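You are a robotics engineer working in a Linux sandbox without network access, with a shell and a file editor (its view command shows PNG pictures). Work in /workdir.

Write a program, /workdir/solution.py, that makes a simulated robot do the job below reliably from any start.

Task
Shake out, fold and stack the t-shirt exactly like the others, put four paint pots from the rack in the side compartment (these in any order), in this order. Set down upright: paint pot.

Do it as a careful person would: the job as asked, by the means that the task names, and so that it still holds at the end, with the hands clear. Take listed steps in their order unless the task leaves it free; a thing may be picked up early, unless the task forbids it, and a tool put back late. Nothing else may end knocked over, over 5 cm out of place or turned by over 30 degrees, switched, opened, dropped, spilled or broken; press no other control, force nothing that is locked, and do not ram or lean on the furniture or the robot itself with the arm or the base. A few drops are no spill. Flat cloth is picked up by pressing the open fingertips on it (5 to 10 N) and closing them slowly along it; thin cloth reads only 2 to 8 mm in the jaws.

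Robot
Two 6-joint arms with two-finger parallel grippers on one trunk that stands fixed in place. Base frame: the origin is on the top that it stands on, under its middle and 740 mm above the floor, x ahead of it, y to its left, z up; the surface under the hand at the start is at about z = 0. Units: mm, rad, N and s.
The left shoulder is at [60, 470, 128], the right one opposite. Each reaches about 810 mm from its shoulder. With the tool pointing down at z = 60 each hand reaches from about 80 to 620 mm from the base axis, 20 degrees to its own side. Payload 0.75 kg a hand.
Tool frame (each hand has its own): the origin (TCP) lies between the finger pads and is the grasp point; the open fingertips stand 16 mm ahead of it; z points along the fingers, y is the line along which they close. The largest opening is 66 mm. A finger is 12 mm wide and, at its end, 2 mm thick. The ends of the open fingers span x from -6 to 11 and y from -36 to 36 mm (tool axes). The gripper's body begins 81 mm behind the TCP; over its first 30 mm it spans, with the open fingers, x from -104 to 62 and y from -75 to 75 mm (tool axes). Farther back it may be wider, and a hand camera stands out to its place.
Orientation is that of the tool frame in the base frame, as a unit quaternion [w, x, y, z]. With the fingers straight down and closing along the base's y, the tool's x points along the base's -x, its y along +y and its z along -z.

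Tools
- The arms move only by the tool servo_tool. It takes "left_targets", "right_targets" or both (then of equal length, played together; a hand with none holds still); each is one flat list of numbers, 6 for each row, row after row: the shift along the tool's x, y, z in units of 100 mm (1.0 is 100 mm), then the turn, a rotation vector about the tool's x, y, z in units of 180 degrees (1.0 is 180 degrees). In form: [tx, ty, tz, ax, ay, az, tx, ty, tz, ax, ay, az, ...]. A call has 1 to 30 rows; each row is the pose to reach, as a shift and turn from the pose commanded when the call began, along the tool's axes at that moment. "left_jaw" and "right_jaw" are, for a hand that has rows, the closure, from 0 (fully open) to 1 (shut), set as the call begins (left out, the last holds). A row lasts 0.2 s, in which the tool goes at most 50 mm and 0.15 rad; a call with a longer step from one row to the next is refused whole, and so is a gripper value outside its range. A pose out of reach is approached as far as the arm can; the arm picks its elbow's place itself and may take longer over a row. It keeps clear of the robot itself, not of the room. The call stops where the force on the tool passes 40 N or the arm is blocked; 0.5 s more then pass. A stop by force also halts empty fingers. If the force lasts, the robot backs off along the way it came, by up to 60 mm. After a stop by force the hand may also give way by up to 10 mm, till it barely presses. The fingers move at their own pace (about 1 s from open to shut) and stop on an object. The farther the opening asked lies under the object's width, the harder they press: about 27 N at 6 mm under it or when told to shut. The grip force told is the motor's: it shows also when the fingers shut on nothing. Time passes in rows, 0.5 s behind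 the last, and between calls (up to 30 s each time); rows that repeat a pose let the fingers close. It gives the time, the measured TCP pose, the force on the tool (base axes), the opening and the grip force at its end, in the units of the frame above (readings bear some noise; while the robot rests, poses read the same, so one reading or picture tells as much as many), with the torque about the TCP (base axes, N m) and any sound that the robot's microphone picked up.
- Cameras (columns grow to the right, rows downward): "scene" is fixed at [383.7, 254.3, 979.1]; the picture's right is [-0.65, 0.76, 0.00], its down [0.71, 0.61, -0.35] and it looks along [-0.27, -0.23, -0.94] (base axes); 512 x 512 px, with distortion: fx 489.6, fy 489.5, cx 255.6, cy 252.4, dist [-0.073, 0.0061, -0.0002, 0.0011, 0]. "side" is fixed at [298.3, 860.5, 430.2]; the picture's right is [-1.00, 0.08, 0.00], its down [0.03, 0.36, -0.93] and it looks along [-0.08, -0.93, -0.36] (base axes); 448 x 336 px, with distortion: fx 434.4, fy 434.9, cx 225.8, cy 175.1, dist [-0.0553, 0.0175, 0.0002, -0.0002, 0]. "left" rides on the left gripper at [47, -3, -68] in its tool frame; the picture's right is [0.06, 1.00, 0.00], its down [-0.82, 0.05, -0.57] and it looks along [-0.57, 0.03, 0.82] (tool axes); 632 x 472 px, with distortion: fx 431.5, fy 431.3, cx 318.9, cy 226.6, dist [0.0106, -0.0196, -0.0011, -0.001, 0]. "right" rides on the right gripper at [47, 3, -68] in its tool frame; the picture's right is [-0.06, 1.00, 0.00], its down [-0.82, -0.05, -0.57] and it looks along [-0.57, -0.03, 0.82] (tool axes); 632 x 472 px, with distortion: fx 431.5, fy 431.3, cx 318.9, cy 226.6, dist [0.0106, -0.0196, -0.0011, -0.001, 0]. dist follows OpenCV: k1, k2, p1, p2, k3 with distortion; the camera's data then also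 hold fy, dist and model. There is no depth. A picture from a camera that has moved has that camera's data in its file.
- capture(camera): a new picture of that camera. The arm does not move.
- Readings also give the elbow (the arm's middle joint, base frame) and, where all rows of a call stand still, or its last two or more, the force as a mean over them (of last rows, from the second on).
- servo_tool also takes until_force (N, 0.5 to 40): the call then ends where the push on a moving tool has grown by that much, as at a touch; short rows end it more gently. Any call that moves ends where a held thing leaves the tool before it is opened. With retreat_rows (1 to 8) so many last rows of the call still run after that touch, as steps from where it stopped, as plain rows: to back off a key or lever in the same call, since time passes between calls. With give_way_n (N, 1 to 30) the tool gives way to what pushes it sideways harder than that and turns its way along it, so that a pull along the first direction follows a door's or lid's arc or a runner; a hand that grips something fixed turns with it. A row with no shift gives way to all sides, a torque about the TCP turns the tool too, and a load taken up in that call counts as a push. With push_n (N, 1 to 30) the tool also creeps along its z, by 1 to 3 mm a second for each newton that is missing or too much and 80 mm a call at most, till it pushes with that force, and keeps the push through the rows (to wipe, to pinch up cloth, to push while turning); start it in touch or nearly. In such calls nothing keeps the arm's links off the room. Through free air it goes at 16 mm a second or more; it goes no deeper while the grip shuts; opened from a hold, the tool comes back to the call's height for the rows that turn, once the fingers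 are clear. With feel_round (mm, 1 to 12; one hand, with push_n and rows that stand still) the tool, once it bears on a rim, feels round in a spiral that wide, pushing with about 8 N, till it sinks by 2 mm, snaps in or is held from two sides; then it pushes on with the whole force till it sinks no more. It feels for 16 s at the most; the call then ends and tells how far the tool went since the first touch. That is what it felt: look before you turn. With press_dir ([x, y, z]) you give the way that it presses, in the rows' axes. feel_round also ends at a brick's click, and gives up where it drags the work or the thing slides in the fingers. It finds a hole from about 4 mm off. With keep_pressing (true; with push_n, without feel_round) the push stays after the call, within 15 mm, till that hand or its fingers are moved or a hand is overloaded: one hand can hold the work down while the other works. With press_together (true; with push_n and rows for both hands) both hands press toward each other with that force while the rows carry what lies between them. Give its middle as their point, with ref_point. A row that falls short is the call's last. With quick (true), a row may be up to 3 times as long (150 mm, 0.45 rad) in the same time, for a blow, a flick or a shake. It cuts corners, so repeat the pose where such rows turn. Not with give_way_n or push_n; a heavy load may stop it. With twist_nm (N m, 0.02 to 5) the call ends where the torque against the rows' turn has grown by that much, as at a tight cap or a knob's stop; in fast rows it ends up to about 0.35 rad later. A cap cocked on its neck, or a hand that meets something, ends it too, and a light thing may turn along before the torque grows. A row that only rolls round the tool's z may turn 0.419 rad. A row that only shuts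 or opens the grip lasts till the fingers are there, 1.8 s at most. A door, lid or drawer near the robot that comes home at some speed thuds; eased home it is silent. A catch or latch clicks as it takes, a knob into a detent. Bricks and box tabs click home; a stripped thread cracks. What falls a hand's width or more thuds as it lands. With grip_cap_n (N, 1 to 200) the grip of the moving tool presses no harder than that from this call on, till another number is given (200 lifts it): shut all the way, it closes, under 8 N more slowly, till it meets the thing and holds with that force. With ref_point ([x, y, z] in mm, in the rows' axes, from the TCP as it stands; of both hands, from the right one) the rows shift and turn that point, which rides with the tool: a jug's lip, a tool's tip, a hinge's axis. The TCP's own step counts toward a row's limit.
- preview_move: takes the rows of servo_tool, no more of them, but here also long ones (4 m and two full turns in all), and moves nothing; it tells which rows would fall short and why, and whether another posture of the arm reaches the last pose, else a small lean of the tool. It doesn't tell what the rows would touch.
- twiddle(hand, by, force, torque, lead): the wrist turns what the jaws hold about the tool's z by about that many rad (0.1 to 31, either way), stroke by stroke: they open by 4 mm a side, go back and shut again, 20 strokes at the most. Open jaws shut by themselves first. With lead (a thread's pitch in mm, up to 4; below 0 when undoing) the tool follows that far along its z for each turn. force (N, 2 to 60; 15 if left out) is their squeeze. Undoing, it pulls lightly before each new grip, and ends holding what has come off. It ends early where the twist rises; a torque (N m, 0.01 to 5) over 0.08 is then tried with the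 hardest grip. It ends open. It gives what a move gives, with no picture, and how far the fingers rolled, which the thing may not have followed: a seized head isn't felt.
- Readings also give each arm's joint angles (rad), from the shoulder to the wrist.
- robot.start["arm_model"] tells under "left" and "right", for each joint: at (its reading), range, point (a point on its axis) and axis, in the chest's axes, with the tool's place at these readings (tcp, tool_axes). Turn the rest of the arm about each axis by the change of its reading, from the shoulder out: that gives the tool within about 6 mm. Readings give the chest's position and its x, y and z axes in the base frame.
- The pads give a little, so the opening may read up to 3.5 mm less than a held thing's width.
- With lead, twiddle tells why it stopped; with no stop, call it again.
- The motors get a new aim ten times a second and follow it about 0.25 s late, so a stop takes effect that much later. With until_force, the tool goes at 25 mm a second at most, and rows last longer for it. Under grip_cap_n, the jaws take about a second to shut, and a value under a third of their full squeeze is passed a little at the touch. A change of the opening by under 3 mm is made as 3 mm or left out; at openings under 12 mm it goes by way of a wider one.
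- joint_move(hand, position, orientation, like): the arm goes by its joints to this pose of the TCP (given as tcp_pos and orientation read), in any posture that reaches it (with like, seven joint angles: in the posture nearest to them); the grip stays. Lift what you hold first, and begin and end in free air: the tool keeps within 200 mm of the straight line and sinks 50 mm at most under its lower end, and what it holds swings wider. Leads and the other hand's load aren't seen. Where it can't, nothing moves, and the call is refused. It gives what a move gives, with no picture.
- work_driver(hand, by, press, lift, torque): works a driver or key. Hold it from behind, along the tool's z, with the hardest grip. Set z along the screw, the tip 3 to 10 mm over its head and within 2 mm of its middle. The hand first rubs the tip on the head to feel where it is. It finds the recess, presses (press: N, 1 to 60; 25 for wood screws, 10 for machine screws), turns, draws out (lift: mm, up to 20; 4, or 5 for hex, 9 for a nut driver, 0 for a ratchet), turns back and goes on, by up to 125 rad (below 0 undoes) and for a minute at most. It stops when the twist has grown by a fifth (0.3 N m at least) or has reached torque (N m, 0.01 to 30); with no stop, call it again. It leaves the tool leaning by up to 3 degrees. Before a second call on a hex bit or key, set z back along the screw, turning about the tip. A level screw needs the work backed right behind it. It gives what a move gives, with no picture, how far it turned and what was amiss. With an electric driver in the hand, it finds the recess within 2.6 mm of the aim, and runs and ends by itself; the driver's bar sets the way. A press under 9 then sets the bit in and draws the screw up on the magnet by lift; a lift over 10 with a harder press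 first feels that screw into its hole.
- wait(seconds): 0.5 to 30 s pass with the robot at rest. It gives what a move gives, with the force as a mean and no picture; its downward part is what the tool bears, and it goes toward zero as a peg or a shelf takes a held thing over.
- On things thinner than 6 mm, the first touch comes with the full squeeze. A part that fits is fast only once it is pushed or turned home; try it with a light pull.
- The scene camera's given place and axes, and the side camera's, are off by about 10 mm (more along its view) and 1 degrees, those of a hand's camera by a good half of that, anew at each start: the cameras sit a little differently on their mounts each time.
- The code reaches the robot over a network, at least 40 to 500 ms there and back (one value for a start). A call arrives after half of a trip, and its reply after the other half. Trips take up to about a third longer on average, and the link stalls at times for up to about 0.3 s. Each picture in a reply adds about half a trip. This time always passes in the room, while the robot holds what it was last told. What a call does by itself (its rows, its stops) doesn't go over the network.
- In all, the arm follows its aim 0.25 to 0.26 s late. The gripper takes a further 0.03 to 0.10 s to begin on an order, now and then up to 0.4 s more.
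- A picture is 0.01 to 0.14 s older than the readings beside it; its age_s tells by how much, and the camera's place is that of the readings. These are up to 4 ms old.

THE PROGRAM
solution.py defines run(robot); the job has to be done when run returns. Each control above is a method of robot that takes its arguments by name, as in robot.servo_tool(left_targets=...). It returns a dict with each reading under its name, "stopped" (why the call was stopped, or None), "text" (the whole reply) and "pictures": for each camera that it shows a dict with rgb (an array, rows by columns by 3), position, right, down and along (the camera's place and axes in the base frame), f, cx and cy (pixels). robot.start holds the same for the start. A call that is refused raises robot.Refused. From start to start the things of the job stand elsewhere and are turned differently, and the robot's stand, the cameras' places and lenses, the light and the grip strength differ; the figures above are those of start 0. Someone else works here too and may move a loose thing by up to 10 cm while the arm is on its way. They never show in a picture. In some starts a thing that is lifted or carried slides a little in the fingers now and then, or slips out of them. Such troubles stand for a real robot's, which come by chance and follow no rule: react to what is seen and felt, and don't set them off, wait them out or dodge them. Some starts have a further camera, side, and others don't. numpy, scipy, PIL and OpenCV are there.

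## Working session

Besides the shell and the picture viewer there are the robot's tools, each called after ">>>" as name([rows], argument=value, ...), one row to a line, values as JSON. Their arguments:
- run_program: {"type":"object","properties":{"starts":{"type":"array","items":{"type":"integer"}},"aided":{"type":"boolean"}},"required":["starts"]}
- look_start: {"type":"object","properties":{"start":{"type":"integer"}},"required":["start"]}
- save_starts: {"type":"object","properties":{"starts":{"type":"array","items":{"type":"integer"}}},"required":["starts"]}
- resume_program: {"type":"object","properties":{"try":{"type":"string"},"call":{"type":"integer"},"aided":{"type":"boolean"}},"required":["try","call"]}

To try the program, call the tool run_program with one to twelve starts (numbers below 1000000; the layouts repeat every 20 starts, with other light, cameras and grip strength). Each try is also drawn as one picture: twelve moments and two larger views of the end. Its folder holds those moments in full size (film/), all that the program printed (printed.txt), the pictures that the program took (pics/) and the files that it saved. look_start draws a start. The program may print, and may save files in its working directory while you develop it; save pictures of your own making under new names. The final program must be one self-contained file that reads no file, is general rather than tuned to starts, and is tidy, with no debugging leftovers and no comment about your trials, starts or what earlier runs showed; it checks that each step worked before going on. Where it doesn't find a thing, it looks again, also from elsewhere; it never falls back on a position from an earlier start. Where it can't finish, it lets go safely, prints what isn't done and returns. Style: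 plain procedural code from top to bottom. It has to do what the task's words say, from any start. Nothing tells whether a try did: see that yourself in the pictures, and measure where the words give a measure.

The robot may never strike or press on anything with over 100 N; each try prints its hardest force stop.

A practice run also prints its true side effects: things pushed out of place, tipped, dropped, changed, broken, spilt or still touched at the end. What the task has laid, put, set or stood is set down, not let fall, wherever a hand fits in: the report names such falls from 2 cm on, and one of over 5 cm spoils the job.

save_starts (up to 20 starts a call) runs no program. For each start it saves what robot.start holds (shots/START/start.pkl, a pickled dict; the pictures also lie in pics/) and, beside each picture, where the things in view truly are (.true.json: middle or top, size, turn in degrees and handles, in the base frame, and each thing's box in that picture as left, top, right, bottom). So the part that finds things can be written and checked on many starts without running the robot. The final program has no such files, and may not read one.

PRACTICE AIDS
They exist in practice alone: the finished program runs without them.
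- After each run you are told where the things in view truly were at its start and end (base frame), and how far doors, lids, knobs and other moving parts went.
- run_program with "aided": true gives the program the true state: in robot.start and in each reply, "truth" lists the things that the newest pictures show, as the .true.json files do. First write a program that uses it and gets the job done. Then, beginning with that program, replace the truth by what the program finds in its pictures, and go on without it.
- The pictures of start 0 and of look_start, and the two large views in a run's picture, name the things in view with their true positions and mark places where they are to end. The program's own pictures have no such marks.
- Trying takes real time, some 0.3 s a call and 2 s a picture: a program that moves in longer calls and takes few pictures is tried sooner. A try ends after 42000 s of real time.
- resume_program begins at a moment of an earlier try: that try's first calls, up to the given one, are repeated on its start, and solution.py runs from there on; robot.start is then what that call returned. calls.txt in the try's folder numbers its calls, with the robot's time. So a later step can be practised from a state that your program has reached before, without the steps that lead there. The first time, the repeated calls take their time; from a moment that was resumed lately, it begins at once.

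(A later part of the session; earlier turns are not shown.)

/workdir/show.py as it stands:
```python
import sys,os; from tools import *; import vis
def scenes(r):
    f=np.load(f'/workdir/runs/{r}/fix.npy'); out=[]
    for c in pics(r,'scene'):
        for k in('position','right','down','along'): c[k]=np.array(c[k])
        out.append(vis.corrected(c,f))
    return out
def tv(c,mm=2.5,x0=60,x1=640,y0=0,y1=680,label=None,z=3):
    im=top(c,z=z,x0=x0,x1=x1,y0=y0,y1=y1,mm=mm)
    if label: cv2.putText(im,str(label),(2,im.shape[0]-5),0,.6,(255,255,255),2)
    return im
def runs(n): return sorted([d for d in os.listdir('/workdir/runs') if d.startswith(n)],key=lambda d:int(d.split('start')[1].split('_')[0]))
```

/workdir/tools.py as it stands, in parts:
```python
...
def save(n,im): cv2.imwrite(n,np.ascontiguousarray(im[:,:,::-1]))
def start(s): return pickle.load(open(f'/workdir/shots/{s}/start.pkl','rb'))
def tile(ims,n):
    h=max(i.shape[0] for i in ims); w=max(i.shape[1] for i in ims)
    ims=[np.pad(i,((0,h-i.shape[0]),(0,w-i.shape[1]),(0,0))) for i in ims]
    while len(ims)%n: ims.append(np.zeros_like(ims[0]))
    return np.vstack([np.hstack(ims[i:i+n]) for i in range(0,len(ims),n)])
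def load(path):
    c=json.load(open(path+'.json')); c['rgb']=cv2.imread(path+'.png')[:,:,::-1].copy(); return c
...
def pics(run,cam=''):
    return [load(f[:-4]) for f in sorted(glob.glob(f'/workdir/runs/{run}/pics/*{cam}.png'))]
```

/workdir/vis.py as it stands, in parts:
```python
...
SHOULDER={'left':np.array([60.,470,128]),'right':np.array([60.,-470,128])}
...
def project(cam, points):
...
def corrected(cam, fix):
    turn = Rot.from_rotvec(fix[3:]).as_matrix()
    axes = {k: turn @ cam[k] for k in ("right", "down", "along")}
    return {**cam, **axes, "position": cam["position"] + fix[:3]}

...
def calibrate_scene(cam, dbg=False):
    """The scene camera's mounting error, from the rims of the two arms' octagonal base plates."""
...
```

```bash
cd /workdir && ls runs; for r in runs/004*; do echo $r; grep -E "TRUE|\| l \[[0-9 -]* [5-6][0-9][0-9]\]" $r/log.txt | cut -c1-170 | head -8; done 2>&1 | head -60
```

```text
002_start3
003_start0
003_start1
003_start2
003_start4
004_start0
004_start12
004_start15
004_start3
004_start4
004_start8
005_start0
005_start1
005_start10
005_start11
005_start12
005_start15
005_start2
005_start3
005_start4
005_start5
005_start7
005_start8
runs/004_start0
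   TRUE [[371, 270, 2], [352, 351, 5], [390, 394, 1], [310, 232, 1]] [266.0, 418.0, 9.0] 0.18 88.0
[19.5s] t=16.2 stop=None | l [304 110 508] e=[  3.7  -0.2 -11.6] F=[7.0, -6.7, 12.8] w=5.2 | r [249 -99 248] e=[-1.3  0.6 -2.2] F=[1.7, 5.4, 2.1] w=66.0
   TRUE [[227, 249, 43], [393, 133, 2], [289, 202, 1], [301, 488, 52]] [294.0, 302.0, 11.0] 0.32 78.0
   TRUE [[364, 177, 381], [438, 134, 132], [417, 112, 314], [432, 474, 405]] [407.0, 231.0, 377.0] 0.17 428.0
   TRUE [[363, 176, 385], [430, 116, 149], [415, 104, 334], [433, 471, 404]] [406.0, 228.0, 390.0] 0.17 428.0
   TRUE [[492, 461, 4], [545, 612, 8], [355, 549, 1], [196, 522, 24]] [419.0, 511.0, 4.0] 0.29 65.0
   TRUE [[492, 461, 4], [545, 612, 8], [355, 549, 1], [196, 522, 24]] [419.0, 511.0, 4.0] 0.29 65.0
runs/004_start12
   TRUE [[386, 396, 2], [307, 371, 5], [262, 406, 1], [428, 338, 1]] [246.0, 281.0, 9.0] 0.17 88.0
[22.8s] t=15.1 stop=None | l [304 108 502] e=[  3.8  -2.3 -17.5] F=[2.9, -4.2, 1.5] w=5.0 | r [ 249 -101  249] e=[-1.1 -0.6 -0.7] F=[3.0, 4.9, 1.1] w=66.0
   TRUE [[254, 262, 4], [367, 128, 2], [317, 136, 5], [286, 491, 45]] [251.0, 337.0, 14.0] 0.29 76.0
   TRUE [[394, 249, 255], [471, 73, 261], [430, 98, 348], [410, 470, 401]] [401.0, 306.0, 258.0] 0.19 426.0
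   TRUE [[400, 244, 262], [471, 65, 275], [428, 90, 362], [417, 469, 405]] [407.0, 298.0, 268.0] 0.19 428.0
   TRUE [[287, 191, 1], [333, 43, 11], [225, 54, 15], [130, 347, 33]] [279.0, 242.0, 2.0] 0.29 58.0
   TRUE [[287, 191, 1], [333, 43, 11], [225, 54, 15], [130, 347, 33]] [279.0, 242.0, 2.0] 0.29 58.0
runs/004_start15
   TRUE [[396, 297, 2], [345, 363, 5], [361, 418, 1], [355, 238, 1]] [239.0, 389.0, 9.0] 0.17 88.0
[20.2s] t=17.5 stop=None | l [302 109 506] e=[  2.3  -1.3 -13.5] F=[7.8, -9.4, 12.9] w=5.4 | r [ 252 -101  248] e=[ 2.  -1.  -2.5] F=[3.1, 5.7, 2.2] w=65.9
   TRUE [[245, 256, 27], [364, 156, 2], [319, 173, 1], [300, 491, 56]] [241.0, 332.0, 2.0] 0.32 77.0
   TRUE [[341, 453, 111], [428, 226, 36], [421, 102, 354], [433, 491, 397]] [367.0, 277.0, 319.0] 0.18 420.0
   TRUE [[443, 540, 92], [421, 195, 46], [417, 93, 372], [434, 488, 395]] [367.0, 270.0, 332.0] 0.15 417.0
   TRUE [[497, 530, 6], [371, 206, 7], [200, 203, 15], [224, 543, 20]] [148.0, 345.0, 20.0] 0.6 46.0
   TRUE [[497, 530, 6], [371, 206, 7], [200, 203, 15], [224, 543, 20]] [148.0, 345.0, 20.0] 0.6 46.0
runs/004_start3
   TRUE [[260, 403, 2], [290, 325, 5], [258, 278, 1], [316, 448, 1]] [383.0, 269.0, 9.0] 0.18 88.0
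   TRUE [[260, 403, 2], [290, 325, 5], [258, 278, 1], [316, 448, 1]] [383.0, 269.0, 9.0] 0.18 88.0
   TRUE [[260, 403, 2], [290, 325, 5], [258, 278, 1], [316, 448, 1]] [383.0, 269.0, 9.0] 0.18 88.0
   TRUE [[260, 403, 2], [290, 325, 5], [258, 278, 1], [316, 448, 1]] [383.0, 269.0, 9.0] 0.18 88.0
   TRUE [[260, 403, 2], [290, 325, 5], [258, 278, 1], [316, 448, 1]] [383.0, 269.0, 9.0] 0.18 88.0
runs/004_start4
   TRUE [[365, 266, 2], [353, 348, 5], [394, 387, 1], [301, 234, 1]] [273.0, 422.0, 9.0] 0.17 88.0
[20.6s] t=17.9 stop=None | l [305 108 509] e=[  5.1  -1.8 -11. ] F=[8.8, -10.0, 14.8] w=4.0 | r [ 250 -101  248] e=[-0.1 -1.2 -1.8] F=[2.0, 4.8, 1.1] w=65.9
   TRUE [[266, 242, 51], [317, 200, 2], [300, 136, 1], [327, 475, 75]] [318.0, 279.0, 33.0] 0.28 86.0
   TRUE [[502, 487, 100], [450, 167, 76], [427, 99, 355], [460, 462, 404]] [395.0, 293.0, 243.0] 0.16 424.0
   TRUE [[446, 484, 92], [432, 150, 93], [425, 93, 373], [458, 466, 398]] [399.0, 285.0, 256.0] 0.13 425.0
   TRUE [[471, 513, 4], [474, 163, 2], [206, 101, 17], [219, 446, 40]] [273.0, 293.0, 2.0] 0.63 43.0
   TRUE [[471, 513, 4], [474, 163, 2], [206, 101, 17], [219, 446, 40]] [273.0, 293.0, 2.0] 0.63 43.0
runs/004_start8
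   TRUE [[234, 328, 2], [314, 307, 5], [334, 253, 1], [230, 400, 1]] [414.0, 350.0, 9.0] 0.17 88.0
[18.8s] t=19.6 stop=None | l [305 109 509] e=[  5.1  -1.3 -10.9] F=[7.1, -7.9, 13.0] w=6.2 | r [ 252 -100  246] e=[ 1.8 -0.4 -3.6] F=[2.2, 3.4, 1.6] w=66.0
   TRUE [[301, 363, 2], [260, 150, 1], [285, 139, 1], [305, 513, 57]] [370.0, 299.0, 2.0] 0.28 81.0
   TRUE [[423, 404, 138], [390, 105, 174], [408, 93, 369], [421, 498, 391]] [455.0, 312.0, 266.0] 0.14 426.0
   TRUE [[411, 388, 142], [398, 85, 191], [406, 84, 384], [419, 493, 389]] [447.0, 300.0, 272.0] 0.14 424.0
   TRUE [[434, 388, 2], [377, 66, 2], [191, 79, 12], [199, 489, 5]] [329.0, 283.0, 6.0] 0.48 32.0
   TRUE [[434, 388, 2], [377, 66, 2], [191, 79, 12], [199, 489, 5]] [329.0, 283.0, 6.0] 0.48 32.0
```

```bash
cd /workdir && cp lib.py lib1.py && cat > lib.py <<'E'
import numpy as np, time, os, json
from vis import *
_LOG=open('log.txt','a')
def log(*a): _LOG.write(' '.join(str(x) for x in a)+'\n'); _LOG.flush()
HANDS=('left','right')
class S: calls=0
CMD={}; LAST={}; YAW={}; LEAN={'left':0.,'right':0.}
def unit(v): v=np.asarray(v,float); return v/np.linalg.norm(v)
def heading(v): return np.degrees(np.arctan2(v[1],v[0]))
def toward(a): return np.array([np.cos(np.radians(a)),np.sin(np.radians(a))])
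def wrap(a,period=360): return (a+period/2)%period-period/2
def quat2R(q): return Rot.from_quat([q[1],q[2],q[3],q[0]]).as_matrix()
def pos(h): return np.array(LAST[h+'_tcp_pos'],float)
def ori(h): return quat2R(LAST[h+'_orientation'])
def force(h): return np.array(LAST[h+'_contact_force'],float)
def width(h): return LAST[h+'_gripper_width']
def azim(h,p): return heading(np.asarray(p)[:2]-SHOULDER[h][:2])
def radius(h,p): return np.linalg.norm(np.asarray(p)[:2]-SHOULDER[h][:2])
def yaw_of(M):
    z=M[:,2]; ax=np.cross(z,[0,0,-1.]); n=np.linalg.norm(ax)
    if n>1e-6: M=Rot.from_rotvec(ax/n*np.arctan2(n,-z[2])).as_matrix()@M
    return heading(-M[:2,0])
def sync(h):
    CMD[h]=(pos(h),ori(h)); a=YAW.get(h,azim(h,pos(h))); YAW[h]=a+wrap(yaw_of(ori(h))-a)
def init(robot):
    S.R=robot; LAST.update(robot.start)
    for h in HANDS: sync(h)
    if robot.start['clock']==0:
        S.fix=calibrate_scene(robot.start['pictures']['scene']); np.save('fix.npy',S.fix)
    else:
        import pickle; st=pickle.load(open(f'/workdir/shots/{startno()}/start.pkl','rb'))
        S.fix=calibrate_scene(st['pictures']['scene']); np.save('fix.npy',S.fix)
def startno(): return int(os.getcwd().split('start')[-1].split('_')[0])
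def tee(): return [x for x in LAST['truth'] if 'own_corners' in x][0]
def tipped(tilt,a): return Rot.from_rotvec(np.radians(np.reshape(tilt,(-1,1)))*np.r_[toward(a-90),0]).as_matrix()
TILTS=np.arange(0,130,.5)
def pose(h,p,yaw,lean=0):
    p=np.array(p,float)
    M=tipped(TILTS,azim(h,p))@tipped(lean,yaw)[0]@Rot.from_euler('z',yaw,degrees=True).as_matrix()@np.diag([-1.,1,-1])
    w=p-200*M[:,:,2]-SHOULDER[h]; d=np.linalg.norm(w,axis=1); flat=np.hypot(w[:,0],w[:,1])
    rise=np.arctan2(w[:,2],flat)-np.arccos(np.clip(d/606,0,1))
    fore=np.c_[w[:,:2]*(np.cos(rise)/flat)[:,None],np.sin(rise)]
    bend=np.degrees(np.arccos(np.clip((fore*M[:,:,2]).sum(1),-1,1)))
    excess=np.maximum(d-590,bend-118)
    if excess.min()>10: log('  !! out of reach',h,np.round(p),round(excess.min()))
    return p,M[np.argmax(excess<=max(0,excess.min()+1))]
def brief(r):
    s=f"t={r['clock']:.1f} {(r['stopped'] or '')[:90]}"
    for h in HANDS:
        s+=f" | {h[0]} {np.round(pos(h)).astype(int)} e={np.round(pos(h)-CMD[h][0]).astype(int)} a={np.degrees(Rot.from_matrix(ori(h)@CMD[h][1].T).magnitude()):.0f} F={np.int32(r[h+'_contact_force'])} w={width(h)}"
    return s
def play(paths,jaws={},**kw):
    n=len(next(iter(paths.values())))
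    for i in range(0,n,30):
        a=dict(kw)
        for h,p in paths.items():
            p0,M0=CMD[h]
            a[h+'_targets']=[float(v) for q,M in p[i:i+30] for v in np.r_[M0.T@(q-p0)/100,Rot.from_matrix(M0.T@M).as_rotvec()/np.pi]]
            if h in jaws: a[h+'_jaw']=float(np.clip(1-jaws[h]/66,0,1))
        t=time.time(); r=S.R.servo_tool(**a); LAST.update(r)
        for h,p in paths.items(): CMD[h]=p[i:i+30][-1]
        S.calls+=1
        log(f'#{S.calls}[{time.time()-t:.0f}s]',brief(r))
        with open('text.txt','a') as f: f.write(f'#{S.calls} '+r['text']+'\n')
        with open('arm.jsonl','a') as f: f.write(json.dumps({h:[list(CMD[h][0]),CMD[h][1].tolist(),r[h+'_tcp_pos'],r[h+'_orientation'],r[h+'_joint angles'],r[h+'_contact_force'],r[h+'_moment']] for h in paths})+'\n')
        if r['stopped']:
            for h in paths: sync(h)
            return False
    return True
def blend(a,b,s):
    return (a[0]+(b[0]-a[0])*s,a[1]@Rot.from_rotvec(Rot.from_matrix(a[1].T@b[1]).as_rotvec()*s).as_matrix())
def retime(dense,step):
    cost=np.zeros(len(next(iter(dense.values())))-1)
    for p in dense.values():
        P=np.array([q[0] for q in p]); M=Rot.from_matrix([q[1] for q in p])
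        cost=np.maximum(cost,np.maximum(np.linalg.norm(np.diff(P,axis=0),axis=1)/step,(M[:-1].inv()*M[1:]).magnitude()/.14))
    c=np.r_[0,np.cumsum(cost+1e-9)]; n=max(1,int(np.ceil(c[-1]))); at=np.interp(np.arange(1,n+1)*c[-1]/n,c,np.arange(len(c)))
    k=np.minimum(at.astype(int),len(c)-2)
    return {h:[blend(p[i],p[i+1],a-i) for a,i in zip(at,k)] for h,p in dense.items()}
def go(step=48,jaws={},hold=0,opts={},**ways):
    """ways: hand=[(x,y,z[,yaw[,lean]]),...]"""
    dense={}
    for h,way in ways.items():
        if np.isscalar(way[0]): way=[way]
        a=np.r_[CMD[h][0],YAW[h],LEAN[h]]; out=[CMD[h]]
        for w in way:
            b=np.r_[w,a[len(w):]]
            rest=Rot.from_matrix(pose(h,a[:3],*a[3:])[1].T@out[-1][1]).as_rotvec()
            for s in np.linspace(0,1,13)[1:]:
                c=a+(b-a)*s; P,M=pose(h,c[:3],*c[3:]); out.append((P,M@Rot.from_rotvec(rest*(1-s)).as_matrix()))
            a=b
        dense[h]=out; YAW[h],LEAN[h]=a[3:]
    paths=retime(dense,step)
    return play({h:p+[p[-1]]*hold for h,p in paths.items()},jaws,**opts)
def grip(opts={},**jaws): return play({h:[CMD[h]] for h in jaws},jaws,**opts)
def resync(h):
    q=Rot.from_matrix(CMD[h][1]).as_quat(); t=time.time()
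    r=S.R.joint_move(hand=h,position=CMD[h][0].tolist(),orientation=[float(v) for v in np.roll(q,1)],like=LAST[h+'_joint angles']); LAST.update(r); S.calls+=1
    log(f'#{S.calls}[{time.time()-t:.0f}s] resync',brief(r))
def cap(c):
    r=S.R.capture(camera=c); LAST.update(r); S.calls+=1
    T=[x for x in r.get('truth') or [] if 'own_corners' in x]
    log(f'#{S.calls} cap',c,*[f"TRUE {np.int32(x['own_corners']).tolist()} {np.int32(x['neck']).tolist()} {x['lies_open']} {x['top_z']}" for x in T])
    with open('truth.jsonl','a') as f: f.write(json.dumps([c,r.get('truth')])+'\n')
    p=r['pictures'][c]
    return corrected(p,S.fix) if c=='scene' else p
def near_yaw(h,p,yaw,period=180): a=azim(h,p); return a+wrap(yaw-a,period)
def touch(h,xy,yaw,lean=0,z=0):
    """TCP place at which the fingertips touch xy"""
    M=pose(h,np.r_[xy,z+18.],yaw,lean)[1]
    p=np.r_[xy,z]-M@[2.5,0,16]; p[2]+=3+8*abs(M[2,0])
    return p
def pinch(opening=38,z=0,hover=70,newtons=7,**at):
    """at: hand=(x,y,yaw[,lean])"""
    at={h:(*v,0)[:4] for h,v in at.items()}
    T={h:touch(h,v[:2],*v[2:],z=z) for h,v in at.items()}
    go(jaws={h:opening for h in at},**{h:[(*T[h][:2],max(CMD[h][0][2],T[h][2]+hover),*at[h][2:]),T[h]+[0,0,hover],T[h]+[0,0,24]] for h in at})
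    lag={h:pos(h)-CMD[h][0] for h in at}; rest={h:force(h)[2] for h in at}
    give={h:newtons*(.45+4.7*(radius(h,T[h])/1000)**2) for h in at}
    aim={h:T[h]-lag[h]-[0,0,give[h]] for h in at}
    for k in range(3):
        go(step=20,**aim)
        short={h:give[h]-(pos(h)-CMD[h][0]-lag[h])[2] for h in at}
        log('   pinch miss',{h:(np.round(pos(h)-T[h],1),'give',round(give[h]),'short',round(short[h]),'dF',round(force(h)[2]-rest[h],1)) for h in at})
        aim={h:CMD[h][0]-[0,0,short[h]] for h in at if short[h]>.45*give[h] and force(h)[2]-rest[h]<.7*newtons}
        if not aim: break
    grip(**{h:0 for h in at})
def shake(n=2,d=(0,0,-80),hands=HANDS):
    return play({h:[(CMD[h][0]+d,CMD[h][1]),CMD[h]]*n+[CMD[h]] for h in hands},quick=True)
PARK={'left':(400,660,340,-106,0),'right':(280,-430,280,20,0)}
E
cat > solution.py <<'E'
import sys; sys.path.insert(0,'/workdir')
from lib import *
def prev(h,p,yaw,lean=0):
    P,M=pose(h,p,yaw,lean); p0,M0=CMD[h]
    r=S.R.preview_move(**{h+'_targets':[float(v) for v in np.r_[M0.T@(P-p0)/100,Rot.from_matrix(M0.T@M).as_rotvec()/np.pi]]})
    log('preview',h,p,yaw,r['text'][:400])
def run(robot):
    init(robot)
    go(left=(400,660,340,0),right=(200,100,200,75)); go(left=PARK['left']); cap('left'); cap('scene')
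    for p in [(100,240,30),(70,240,30),(55,241,30),(40,250,30),(20,250,30),(55,200,150),(80,100,300)]: prev('right',p,azim('right',p))
    resync('right')
    for p in [(75,235),(200,190),(500,110),(330,85)]:
        pinch(right=(*p,azim('right',p))); cap('scene'); cap('right'); go(right=(*p,120))
    go(right=PARK['right'])
    for p in [(222,584),(540,490),(520,90)]:
        pinch(left=(*p,azim('left',p))); cap('scene'); cap('left'); go(left=(*p,150))
    pinch(left=(358,75,-196,20),right=(186,125,-16,20)); cap('scene')
    go(left=[(358,75,200),(350,40,520),(250,-95,540,-90),(500,-95,300),(260,-95,100)],right=[(186,125,200),(178,90,520),(250,-273,540,90),(500,-273,300),(260,-273,100)]); cap('scene')
E
```

```text
(no output)
```

>>> run_program(starts=[3,11], aided=true)

```text
start 3: the program ran to its end; ended at 89 s after 62 calls; force stops 0; side effects: none; picture: runs/006_start3/film.png
truly, at the start (base frame, mm): teal t-shirt middle [314.0, 343.0, 30.0], its own corners (two of the hem, then the upper outer ends) [[260.0, 403.0, 2.0], [290.0, 325.0, 5.0], [258.0, 278.0, 1.0], [316.0, 448.0, 1.0]], the middle of its top edge [383.0, 269.0, 9.0], 18% lying open; paint pot middle [150.0, -123.0, 30.0], turned 88.0 degrees; side compartment top [370.0, -28.0, 4.0], turned 91.0 degrees; paint pot middle [152.0, -63.0, 30.0], turned 88.0 degrees; paint pot middle [147.0, -182.0, 30.0], turned 88.0 degrees; paint pot middle [155.0, -3.0, 30.0], turned 88.0 degrees; folded t-shirt middle [378.0, -200.0, 35.0], turned 92.0 degrees; gift box middle [373.0, -153.0, 15.0], turned 91.0 degrees; rack middle [151.0, -93.0, 5.0], turned 88.0 degrees; folded t-shirt middle [370.0, -203.0, 14.0], turned 90.0 degrees
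truly, at the end (base frame, mm): teal t-shirt middle [314.0, 343.0, 30.0], its own corners (two of the hem, then the upper outer ends) [[260.0, 403.0, 2.0], [290.0, 325.0, 5.0], [258.0, 278.0, 1.0], [316.0, 448.0, 1.0]], the middle of its top edge [383.0, 269.0, 9.0], 18% lying open; paint pot middle [150.0, -123.0, 30.0], turned 88.0 degrees; side compartment top [370.0, -28.0, 4.0], turned 91.0 degrees; paint pot middle [152.0, -63.0, 30.0], turned 88.0 degrees; paint pot middle [147.0, -182.0, 30.0], turned 88.0 degrees; paint pot middle [155.0, -3.0, 30.0], turned 88.0 degrees; rack middle [151.0, -93.0, 5.0], turned 88.0 degrees; gift box middle [373.0, -153.0, 15.0], turned 91.0 degrees; folded t-shirt middle [378.0, -200.0, 35.0], turned 92.0 degrees; folded t-shirt middle [370.0, -203.0, 14.0], turned 90.0 degrees; aluminium riser middle [310.0, -73.0, -273.0], turned 90.0 degrees; teal label tab middle [313.0, -127.0, -290.0], turned 180.0 degrees; left riser rack middle [185.0, -100.0, -303.0], turned 90.0 degrees

start 11: the program ran to its end; ended at 74 s after 63 calls; force stops 0; side effects: none; picture: runs/006_start11/film.png
truly, at the start (base frame, mm): teal t-shirt middle [325.0, 344.0, 30.0], its own corners (two of the hem, then the upper outer ends) [[399.0, 375.0, 2.0], [316.0, 373.0, 5.0], [282.0, 419.0, 1.0], [423.0, 308.0, 1.0]], the middle of its top edge [233.0, 304.0, 9.0], 17% lying open; paint pot middle [155.0, -170.0, 30.0], turned 90.0 degrees; side compartment top [380.0, -23.0, 4.0], turned 89.0 degrees; paint pot middle [155.0, 10.0, 30.0], turned 90.0 degrees; paint pot middle [155.0, -50.0, 30.0], turned 90.0 degrees; paint pot middle [155.0, -110.0, 30.0], turned 90.0 degrees; folded t-shirt middle [381.0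, -195.0, 35.0], turned 90.0 degrees; rack middle [155.0, -80.0, 5.0], turned 90.0 degrees; gift box middle [378.0, -148.0, 15.0], turned 89.0 degrees; folded t-shirt middle [375.0, -196.0, 14.0], turned 88.0 degrees
truly, at the end (base frame, mm): teal t-shirt middle [325.0, 344.0, 30.0], its own corners (two of the hem, then the upper outer ends) [[399.0, 375.0, 2.0], [316.0, 373.0, 5.0], [282.0, 419.0, 1.0], [423.0, 308.0, 1.0]], the middle of its top edge [233.0, 304.0, 9.0], 17% lying open; paint pot middle [155.0, -170.0, 30.0], turned 90.0 degrees; side compartment top [380.0, -23.0, 4.0], turned 89.0 degrees; paint pot middle [155.0, 10.0, 30.0], turned 90.0 degrees; paint pot middle [155.0, -50.0, 30.0], turned 90.0 degrees; paint pot middle [155.0, -110.0, 30.0], turned 90.0 degrees; rack middle [155.0, -80.0, 5.0], turned 90.0 degrees; gift box middle [378.0, -148.0, 15.0], turned 89.0 degrees; folded t-shirt middle [381.0, -195.0, 35.0], turned 90.0 degrees; folded t-shirt middle [375.0, -196.0, 14.0], turned 88.0 degrees
```

```bash
cd /workdir && cut -c1-330 runs/006_start3/log.txt; head -c 1500 runs/006_start3/text.txt; grep "pinch miss" runs/006_start11/log.txt
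```

```text
#1[2s] t=3.0  | l [397 660 334] e=[-3  0 -6] a=1 F=[-9 -5 -8] w=65.9 | r [201  99 208] e=[ 1 -1  8] a=1 F=[0 0 2] w=65.9
#2[2s] t=6.5  | l [400 661 336] e=[ 0  1 -4] a=1 F=[-4 -2 -3] w=65.9 | r [201 100 206] e=[1 0 6] a=1 F=[0 0 2] w=65.9
#3 cap left TRUE [[260, 403, 2], [290, 325, 5], [258, 278, 1], [316, 448, 1]] [383, 269, 9] 0.18 88.0
#4 cap scene TRUE [[260, 403, 2], [290, 325, 5], [258, 278, 1], [316, 448, 1]] [383, 269, 9] 0.18 88.0
preview right (100, 240, 30) 86.7754773934801 every row is in reach
preview right (70, 240, 30) 89.19307054489762 every row is in reach
preview right (55, 241, 30) 90.40291726470198 every row is in reach
preview right (40, 250, 30) 91.59114027119459 every row is in reach
preview right (20, 250, 30) 93.17983011986423 every row is in reach
preview right (55, 200, 150) 90.42757250683341 every row is in reach
preview right (80, 100, 300) 87.99044618697886 every row is in reach
#5[1s] resync t=10.4  | l [400 661 336] e=[ 0  1 -4] a=1 F=[-2 -2 -3] w=65.9 | r [200 100 194] e=[ 0  1 -6] a=1 F=[0 2 3] w=65.9
#6[1s] t=12.8  | l [400 661 336] e=[ 0  1 -4] a=1 F=[-3 -1 -2] w=65.9 | r [ 78 223  31] e=[  3  -5 -15] a=2 F=[  0 -15   0] w=38.2
#7[1s] t=13.9  | l [400 661 336] e=[ 0  1 -4] a=1 F=[-2  0 -3] w=65.9 | r [ 78 232  25] e=[ 6 -1  7] a=0 F=[  0 -25  16] w=37.8
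   pinch miss {'right': (array([2.8, 3.9, 2.7]), 'give', 19, 'short', -3, 'dF', np.float64(15.7))}
#8[1s] t=15.3  | l [400 661 336] e=[ 0  1 -4] a=1 F=[-2 -2 -3] w=65.9 | r [ 59 234  24] e=[-13   2   6] a=1 F=[ 0 -1 14] w=0.0
#9 cap scene TRUE [[260, 403, 2], [290, 325, 5], [258, 278, 1], [316, 448, 1]] [383, 269, 9] 0.18 88.0
#10 cap right TRUE [[260, 403, 2], [290, 325, 5], [258, 278, 1], [316, 448, 1]] [383, 269, 9] 0.18 88.0
#11[1s] t=17.5  | l [400 661 337] e=[ 0  1 -3] a=1 F=[-2 -1 -2] w=65.9 | r [ 71 232  83] e=[ -4  -3 -37] a=3 F=[ 0 12 -1] w=0.0
#12[1s] t=19.3  | l [400 661 337] e=[ 0  1 -3] a=1 F=[-1 -2 -1] w=65.9 | r [197 180  33] e=[ -2  -5 -13] a=2 F=[ -4 -19   0] w=38.2
#13[1s] t=20.5  | l [400 662 337] e=[ 0  2 -3] a=1 F=[-1 -1 -3] w=65.9 | r [199 188  24] e=[-3 -2  7] a=0 F=[ -1 -10  19] w=37.8
   pinch miss {'right': (array([-0.4,  3.3,  1.9]), 'give', 18, 'short', -2, 'dF', np.float64(19.1))}
#14[1s] t=21.9  | l [400 662 337] e=[ 0  2 -3] a=1 F=[-2 -1 -1] w=65.9 | r [180 195  23] e=[-21   4   6] a=2 F=[-2  8 13] w=0.0
#15 cap scene TRUE [[260, 403, 2], [290, 325, 5], [258, 278, 1], [316, 448, 1]] [383, 269, 9] 0.18 88.0
#16 cap right TRUE [[260, 403, 2], [290, 325, 5], [258, 278, 1], [316, 448, 1]] [383, 269, 9] 0.18 88.0
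#17[1s] t=24.1  | l [400 662 336] e=[ 0  2 -4] a=1 F=[-1 -1 -1] w=65.9 | r [199 188  86] e=[ -1  -2 -34] a=3 F=[ 2  5 -4] w=0.0
#18[1s] t=26.5  | l [400 662 336] e=[ 0  2 -4] a=1 F=[ 0 -1  0] w=65.9 | r [492 101  37] e=[-3 -2 -8] a=1 F=[1 3 3] w=38.2
#19[1s] t=27.7  | l [400 662 336] e=[ 0  2 -4] a=1 F=[-1 -1 -2] w=65.9 | r [496 107  24] e=[-1  3 14] a=1 F=[-12 -17  18] w=37.8
   pinch miss {'right': (array([1.2, 4.1, 1.9]), 'give', 20, 'short', -2, 'dF', np.float64(15.4))}
#20[1s] t=29.1  | l [400 662 336] e=[ 0  2 -4] a=1 F=[-1  0 -1] w=65.9 | r [481 119  23] e=[-16  15  12] a=2 F=[-13 -14  14] w=0.0
#21 cap scene TRUE [[260, 403, 2], [290, 325, 5], [258, 278, 1], [316, 448, 1]] [383, 269, 9] 0.18 88.0
#22 cap right TRUE [[260, 403, 2], [290, 325, 5], [258, 278, 1], [316, 448, 1]] [383, 269, 9] 0.18 88.0
#23[1s] t=31.3  | l [400 662 336] e=[ 0  2 -4] a=1 F=[-1 -1 -1] w=65.9 | r [498 105  86] e=[ -2  -5 -34] a=3 F=[15 20  0] w=0.0
#24[1s] t=33.4  | l [400 662 336] e=[ 0  2 -4] a=1 F=[-1 -1  0] w=65.9 | r [327  81  34] e=[ -3  -4 -11] a=1 F=[ -6 -12   0] w=38.2
#25[1s] t=34.7  | l [400 662 336] e=[ 0  2 -4] a=1 F=[-1 -1  0] w=65.9 | r [329  85  21] e=[-4 -3  5] a=1 F=[ 2  2 17] w=37.8
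   pinch miss {'right': (array([-1.2,  0.7,  0.5]), 'give', 16, 'short', -1, 'dF', np.float64(16.4))}
#26[1s] t=36.4  | l [400 662 336] e=[ 0  2 -4] a=1 F=[ 0 -1  0] w=65.9 | r [311  94  20] e=[-22   6   5] a=2 F=[-10 -16  13] w=0.0
#27 cap scene TRUE [[260, 403, 2], [290, 325, 5], [258, 278, 1], [316, 448, 1]] [383, 269, 9] 0.18 88.0
#28 cap right TRUE [[260, 403, 2], [290, 325, 5], [258, 278, 1], [316, 448, 1]] [383, 269, 9] 0.18 88.0
#29[1s] t=38.7  | l [400 662 336] e=[ 0  2 -4] a=1 F=[-1  0  0] w=65.9 | r [326  83  89] e=[ -4  -2 -31] a=3 F=[ 0  0 -4] w=0.0
#30[2s] t=41.9  | l [400 662 336] e=[ 0  2 -4] a=1 F=[0 0 0] w=65.9 | r [ 280 -426  276] e=[ 0  4 -4] a=1 F=[ 3  1 -1] w=0.0
#31[3s] t=47.5  | l [224 585  42] e=[ 0 -1 -1] a=1 F=[0 0 2] w=38.2 | r [ 280 -426  277] e=[ 0  4 -3] a=1 F=[2 2 0] w=0.0
#32[1s] t=48.7  | l [226 585  16] e=[ 2 -1  0] a=1 F=[-2 -1 17] w=37.8 | r [ 280 -426  277] e=[ 0  4 -3] a=1 F=[1 1 0] w=0.0
   pinch miss {'left': (array([ 2. , -0.1, -2.9]), 'give', 4, 'short', 3, 'dF', np.float64(14.2))}
#33[1s] t=50.2  | l [232 577  16] e=[ 8 -9  0] a=2 F=[  1 -10  15] w=0.0 | r [ 280 -426  277] e=[ 0  4 -3] a=1 F=[3 2 0] w=0.0
#34 cap scene TRUE [[260, 403, 2], [290, 325, 5], [258, 278, 1], [316, 448, 1]] [383, 269, 9] 0.18 88.0
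#35 cap left TRUE [[260, 403, 2], [290, 325, 5], [258, 278, 1], [316, 448, 1]] [383, 269, 9] 0.18 88.0
#36[1s] t=52.4  | l [221 580 141] e=[-1 -4 -9] a=1 F=[ 0  0 -4] w=0.0 | r [ 279 -426  277] e=[-1  4 -3] a=1 F=[2 2 0] w=0.0
#37[2s] t=55.2  | l [544 491  45] e=[1 0 2] a=1 F=[1 0 2] w=38.2 | r [ 279 -426  277] e=[-1  4 -3] a=1 F=[2 3 0] w=0.0
#38[1s] t=56.4  | l [543 490  16] e=[ 1  1 10] a=1 F=[ 1  0 14] w=37.8 | r [ 279 -426  277] e=[-1  4 -3] a=1 F=[2 1 0] w=0.0
   pinch miss {'left': (array([ 0.2,  0.2, -2.7]), 'give', 11, 'short', 3, 'dF', np.float64(12.3))}
#39[1s] t=57.8  | l [544 471  16] e=[  2 -19  10] a=2 F=[-3 -5 11] w=0.0 | r [ 279 -426  277] e=[-1  4 -3] a=1 F=[2 1 0] w=0.0
#40 cap scene TRUE [[260, 403, 2], [290, 325, 5], [258, 278, 1], [316, 448, 1]] [383, 269, 9] 0.18 88.0
#41 cap left TRUE [[260, 403, 2], [290, 325, 5], [258, 278, 1], [316, 448, 1]] [383, 269, 9] 0.18 88.0
#42[1s] t=60.0  | l [538 489 140] e=[ -2  -1 -10] a=2 F=[ 0  0 -4] w=0.0 | r [ 279 -427  277] e=[-1  3 -3] a=1 F=[2 2 0] w=0.0
#43[2s] t=63.0  | l [521  88  43] e=[ 0 -1 -1] a=1 F=[-15  14  -1] w=38.2 | r [ 279 -427  277] e=[-1  3 -3] a=1 F=[1 2 0] w=0.0
#44[1s] t=64.2  | l [521  88  18] e=[ 0 -2 12] a=0 F=[-17  15  10] w=37.8 | r [ 279 -427  277] e=[-1  3 -3] a=1 F=[0 1 0] w=0.0
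   pinch miss {'left': (array([-0.2, -0.9, -1.9]), 'give', 15, 'short', 2, 'dF', np.float64(11.2))}
#45[1s] t=65.7  | l [511  73  17] e=[-10 -17  12] a=2 F=[-2 -1 10] w=0.0 | r [ 279 -427  277] e=[-1  3 -3] a=1 F=[2 0 0] w=0.0
#46 cap scene TRUE [[260, 403, 2], [290, 325, 5], [258, 278, 1], [316, 448, 1]] [383, 269, 9] 0.18 88.0
#47 cap left TRUE [[260, 403, 2], [290, 325, 5], [258, 278, 1], [316, 448, 1]] [383, 269, 9] 0.18 88.0
#48[1s] t=68.2  | l [519  90 134] e=[ -1   0 -16] a=2 F=[ 0  0 -4] w=0.0 | r [ 279 -427  277] e=[-1  3 -3] a=1 F=[2 1 0] w=0.0
#49[3s] t=74.1  | l [365  73  52] e=[ 4 -1  7] a=1 F=[1 0 3] w=38.2 | r [178 120  39] e=[-5 -3 -6] a=1 F=[ -2 -20  -1] w=38.2
#50[1s] t=75.5  | l [362  75  19] e=[ 6 -1 16] a=1 F=[ 6 -4 15] w=37.4 | r [181 124  22] e=[-6 -2  9] a=1 F=[ -5 -23  14] w=39.2
   pinch miss {'left': (array([ 1.5,  0.9, -2.3]), 'give', 11, 'short', 2, 'dF', np.float64(12.1)), 'right': (array([-1.6,  0.8,  0.6]), 'give', 15, 'short', -1, 'dF', np.float64(16.7))}
#51[1s] t=77.0  | l [358  64  18] e=[  1 -12  15] a=3 F=[ 3 -6 10] w=0.0 | r [180 123  19] e=[-7 -3  7] a=1 F=[ -4 -18  14] w=0.0
#52 cap scene TRUE [[260, 403, 2], [290, 325, 5], [258, 278, 1], [316, 448, 1]] [383, 269, 9] 0.18 88.0
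#53[3s] t=84.3  | l [254 -94 532] e=[-2  1 -1] a=1 F=[-2  6 -5] w=0.0 | r [ 258 -270  528] e=[ 2  3 -5] a=1 F=[-2  0 -6] w=0.0
#54[2s] t=88.0  | l [260 -96  90] e=[  0  -1 -10] a=2 F=[  7 -18  -1] w=0.0 | r [ 260 -275   96] e=[ 0 -2 -4] a=1 F=[7 3 0] w=0.0
#55 cap scene TRUE [[260, 403, 2], [290, 325, 5], [258, 278, 1], [316, 448, 1]] [383, 269, 9] 0.18 88.0
#1 clock: 3.0
left_tcp_pos: [397.1, 659.7, 334.3]
left_orientation: [-0.003, -0.004, 1.0, -0.008]
left_contact_force: [-9.2, -5.9, -8.9]
left_moment: [0.04, -0.05, 0.13]
left_gripper_width: 65.9
left_grasp_force: 0.0
left_joint angles: [-0.518, 0.194, 0.0, 0.955, 0.01, 2.007, -0.506]
left_elbow: [161.0, 527.0, 411.0]
right_tcp_pos: [201.4, 98.8, 207.7]
right_orientation: [0.124, -0.597, 0.787, 0.094]
right_contact_force: [0.5, -0.3, 2.8]
right_moment: [-0.12, 0.0, -0.16]
right_gripper_width: 65.9
right_grasp_force: 0.1
right_joint angles: [1.33, 0.675, 0.0, 0.649, -0.01, 1.504, 0.031]
right_elbow: [116.1, -242.8, 325.0]
left joints allow a turn about the tool's z of: [2.443, -3.491]
right joints allow a turn about the tool's z of: [2.967, -2.967]
chest position: [0.1, -0.1, 128.1]
chest axes: [[1.0, 0.0, 0.0], [0.0, 1.0, 0.0], [0.0, 0.0, 1.0]]
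#2 clock: 6.5
left_tcp_pos: [399.9, 661.0, 336.4]
left_orientation: [0.009, 0.798, 0.603, -0.007]
left_contact_force: [-4.1, -2.5, -3.4]
left_moment: [0.1, -0.07, 0.13]
left_gripper_width: 65.9
left_grasp_force: 0.0
left_joint angles: [-0.522, 0.209, 0.0, 0.925, 0.021, 2.019, -2.361]
left_elbow: [163.9, 530.1, 409.0]
right_tcp_pos: [201.2, 99.5, 206.5]
right_orientation: [0.124, -0.597, 0.787, 0.094]
right_contact_force: [-0.1, -0.5, 2.4]
right_moment: [-0.1, 0.06, -0.09]
right_gripper_width: 65.9
right_grasp_force: 0.2
right_joint angles: [1.332, 0.677, 0.0, 0.651, -0.01, 1.503, 0.031]
right_elbow: [116.1, -242.1, 324.9]
left joints al   pinch miss {'right': (array([  1.9,   3.5, -11.5]), 'give', 19, 'short', 12, 'dF', np.float64(1.6))}
   pinch miss {'right': (array([  1.6,   5.5, -11.9]), 'give', 19, 'short', 0, 'dF', np.float64(10.0))}
   pinch miss {'right': (array([ 0.5, -1. , -8.8]), 'give', 18, 'short', 9, 'dF', np.float64(6.8))}
   pinch miss {'right': (array([ 2.1,  1.5, -9.3]), 'give', 20, 'short', 9, 'dF', np.float64(5.3))}
   pinch miss {'right': (array([ 0.5, -1.1, -5. ]), 'give', 16, 'short', 5, 'dF', np.float64(10.8))}
   pinch miss {'left': (array([ 1.9, -1.2, -2. ]), 'give', 4, 'short', 2, 'dF', np.float64(25.7))}
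   pinch miss {'left': (array([ 0.5, -2.9, -2.6]), 'give', 11, 'short', 3, 'dF', np.float64(12.3))}
   pinch miss {'left': (array([ 0.9,  0.3, -2.9]), 'give', 15, 'short', 3, 'dF', np.float64(10.6))}
   pinch miss {'left': (array([ 2.8, -0.1, -0.8]), 'give', 11, 'short', 1, 'dF', np.float64(13.6)), 'right': (array([-1.6,  0.5, -6.8]), 'give', 15, 'short', 7, 'dF', np.float64(6.5))}
```

```bash
cd /workdir && cat > t3.py <<'E'
from show import *; import re
from scipy.spatial.transform import Rotation as Rot
ims=[]
for r in ('006_start3','006_start11'):
    L=open(f'runs/{r}/log.txt').read().split('\n'); A=[json.loads(l) for l in open(f'runs/{r}/arm.jsonl')]
    sc=scenes(r)[1:]; k=-1; si=0; last=None
    for l in L:
        if re.match(r'#\d+\[\d+s\] t=',l): k+=1; last=A[k]
        if 'cap scene' in l:
            c=sc[si]; si+=1
            if si==1 or si>8: continue
            for h,v in last.items():
                p=np.array(v[2]); q=v[3]; M=Rot.from_quat([q[1],q[2],q[3],q[0]]).as_matrix(); tip=p+M@[2.5,0,16]
                im=top(c,z=0,x0=tip[0]-50,x1=tip[0]+50,y0=tip[1]-50,y1=tip[1]+50,mm=.5,grid=False)
                cv2.drawMarker(im,(100,100),(255,0,0),0,14); cv2.putText(im,f'{h[0]} {np.int32(tip)}',(2,12),0,.45,(255,255,0)); ims.append(im)
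save('v/a.png',tile(ims,7))
c=pics('006_start3','left')[1]; save('v/b.png',tile([c['rgb'],pics('006_start3','right')[1]['rgb'],scenes('006_start3')[2]['rgb'],scenes('006_start3')[-2]['rgb']],2))
E
python t3.py
```

```text
(no output)
```

View /workdir/v/a.png

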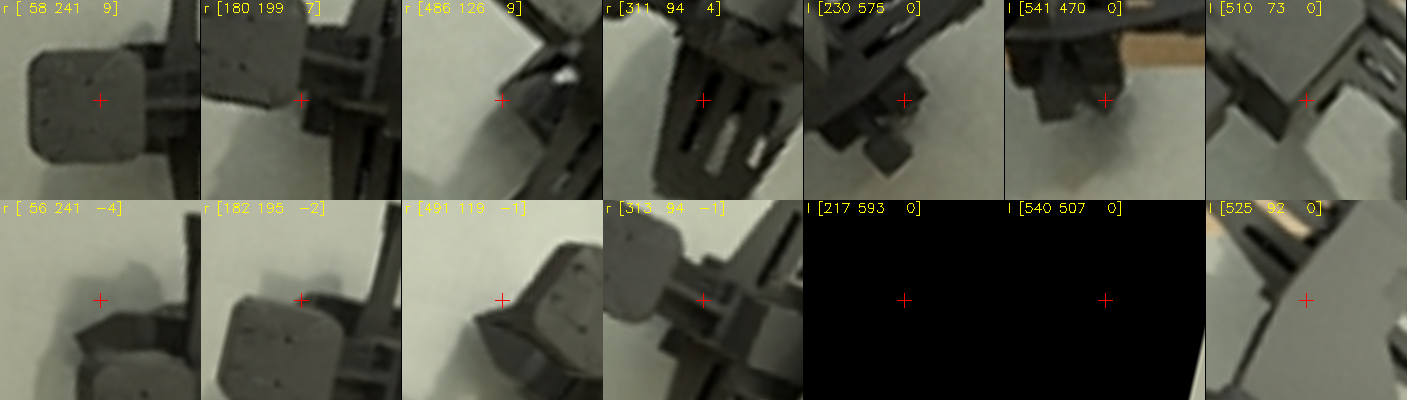

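View /workdir/v/b.png

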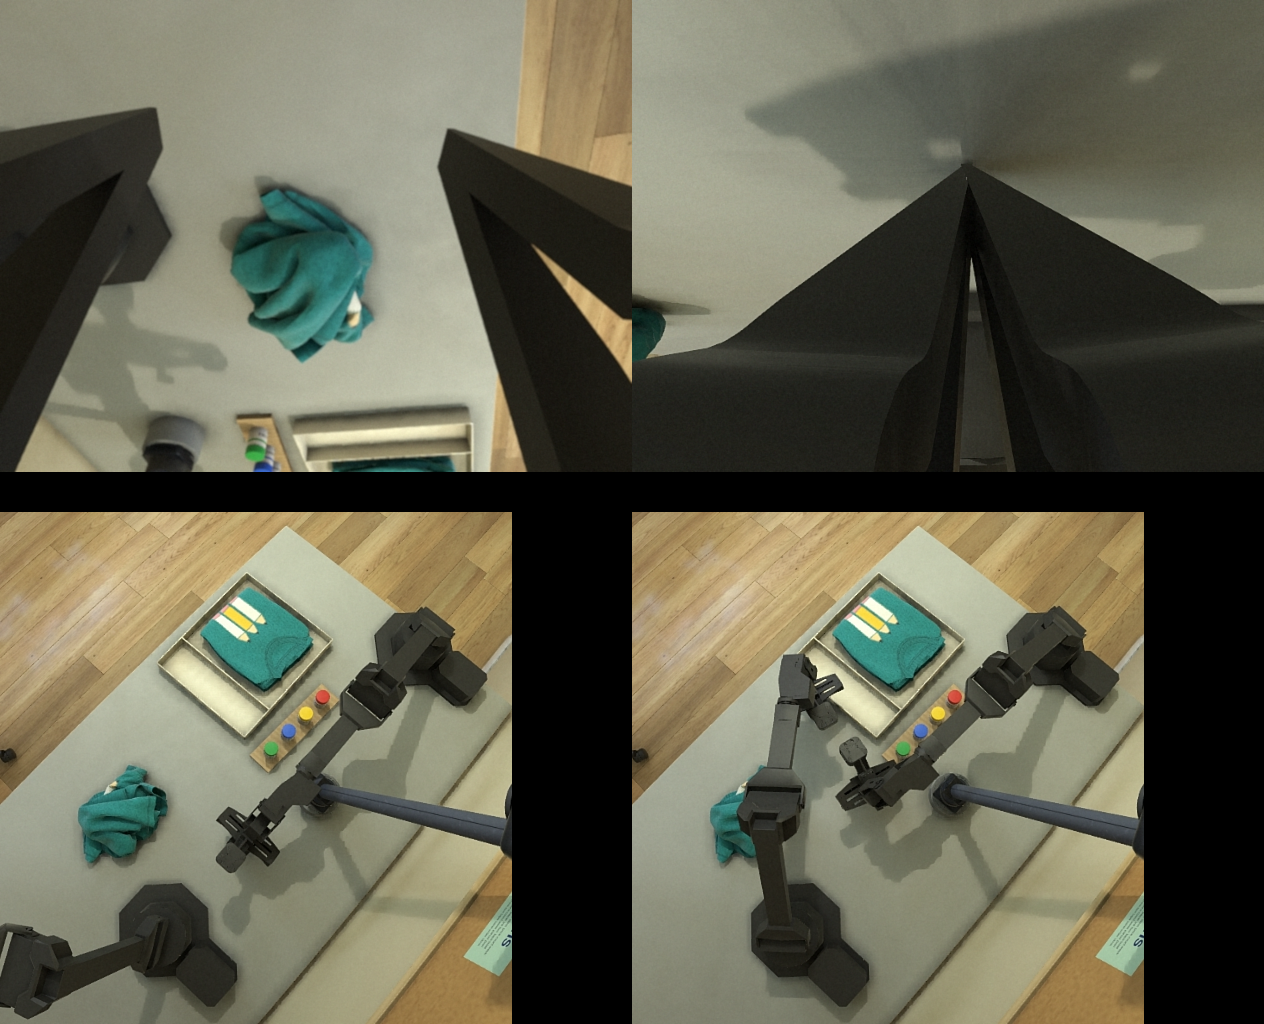

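```bash
cd /workdir && cat > t4.py <<'E'
from show import *
def draw(c,T):
    im=c['rgb'].copy()
    for x in T:
        if x['name']=='paint pot':
            a=np.linspace(0,6.3,20); P=np.c_[x['centre'][0]+16.5*np.cos(a),x['centre'][1]+16.5*np.sin(a),0*a+x['foot_top_z'][1]]
        elif x['name'] in('gift box','rack'):
            a=np.radians(x['yaw']); u=np.array([np.cos(a),np.sin(a)]); v=np.array([-u[1],u[0]]); s=np.array(x['size'])/2
            C=np.array([x['centre'][:2]+u*s[0]*i+v*s[1]*j for i,j in[(1,1),(1,-1),(-1,-1),(-1,1),(1,1)]])
            P=np.vstack([np.linspace(C[i],C[i+1],30) for i in range(4)]); P=np.c_[P,0*P[:,0]+x['foot_top_z'][1]]
        else: continue
        ok=(P-c['position'])@np.array(c['along'])>30
        for p in project(c,P[ok]):
            if abs(p).max()<2000: cv2.circle(im,tuple(np.int32(p)),2,(255,0,255),-1)
    return cv2.resize(im,None,fx=.62,fy=.62,interpolation=cv2.INTER_AREA)
ims=[]
for r in ('005_start1','005_start2','005_start5'):
    T=[json.loads(l) for l in open(f'runs/{r}/truth.jsonl')]
    R=pics(r,'right')[1:]; TR=[t[1] for t in T if t[0]=='right']
    for k in (0,1,9,10): ims.append(draw(R[k],TR[k]))
save('v/a.png',tile(ims,4))
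E
python t4.py
```

```text
(no output)
```

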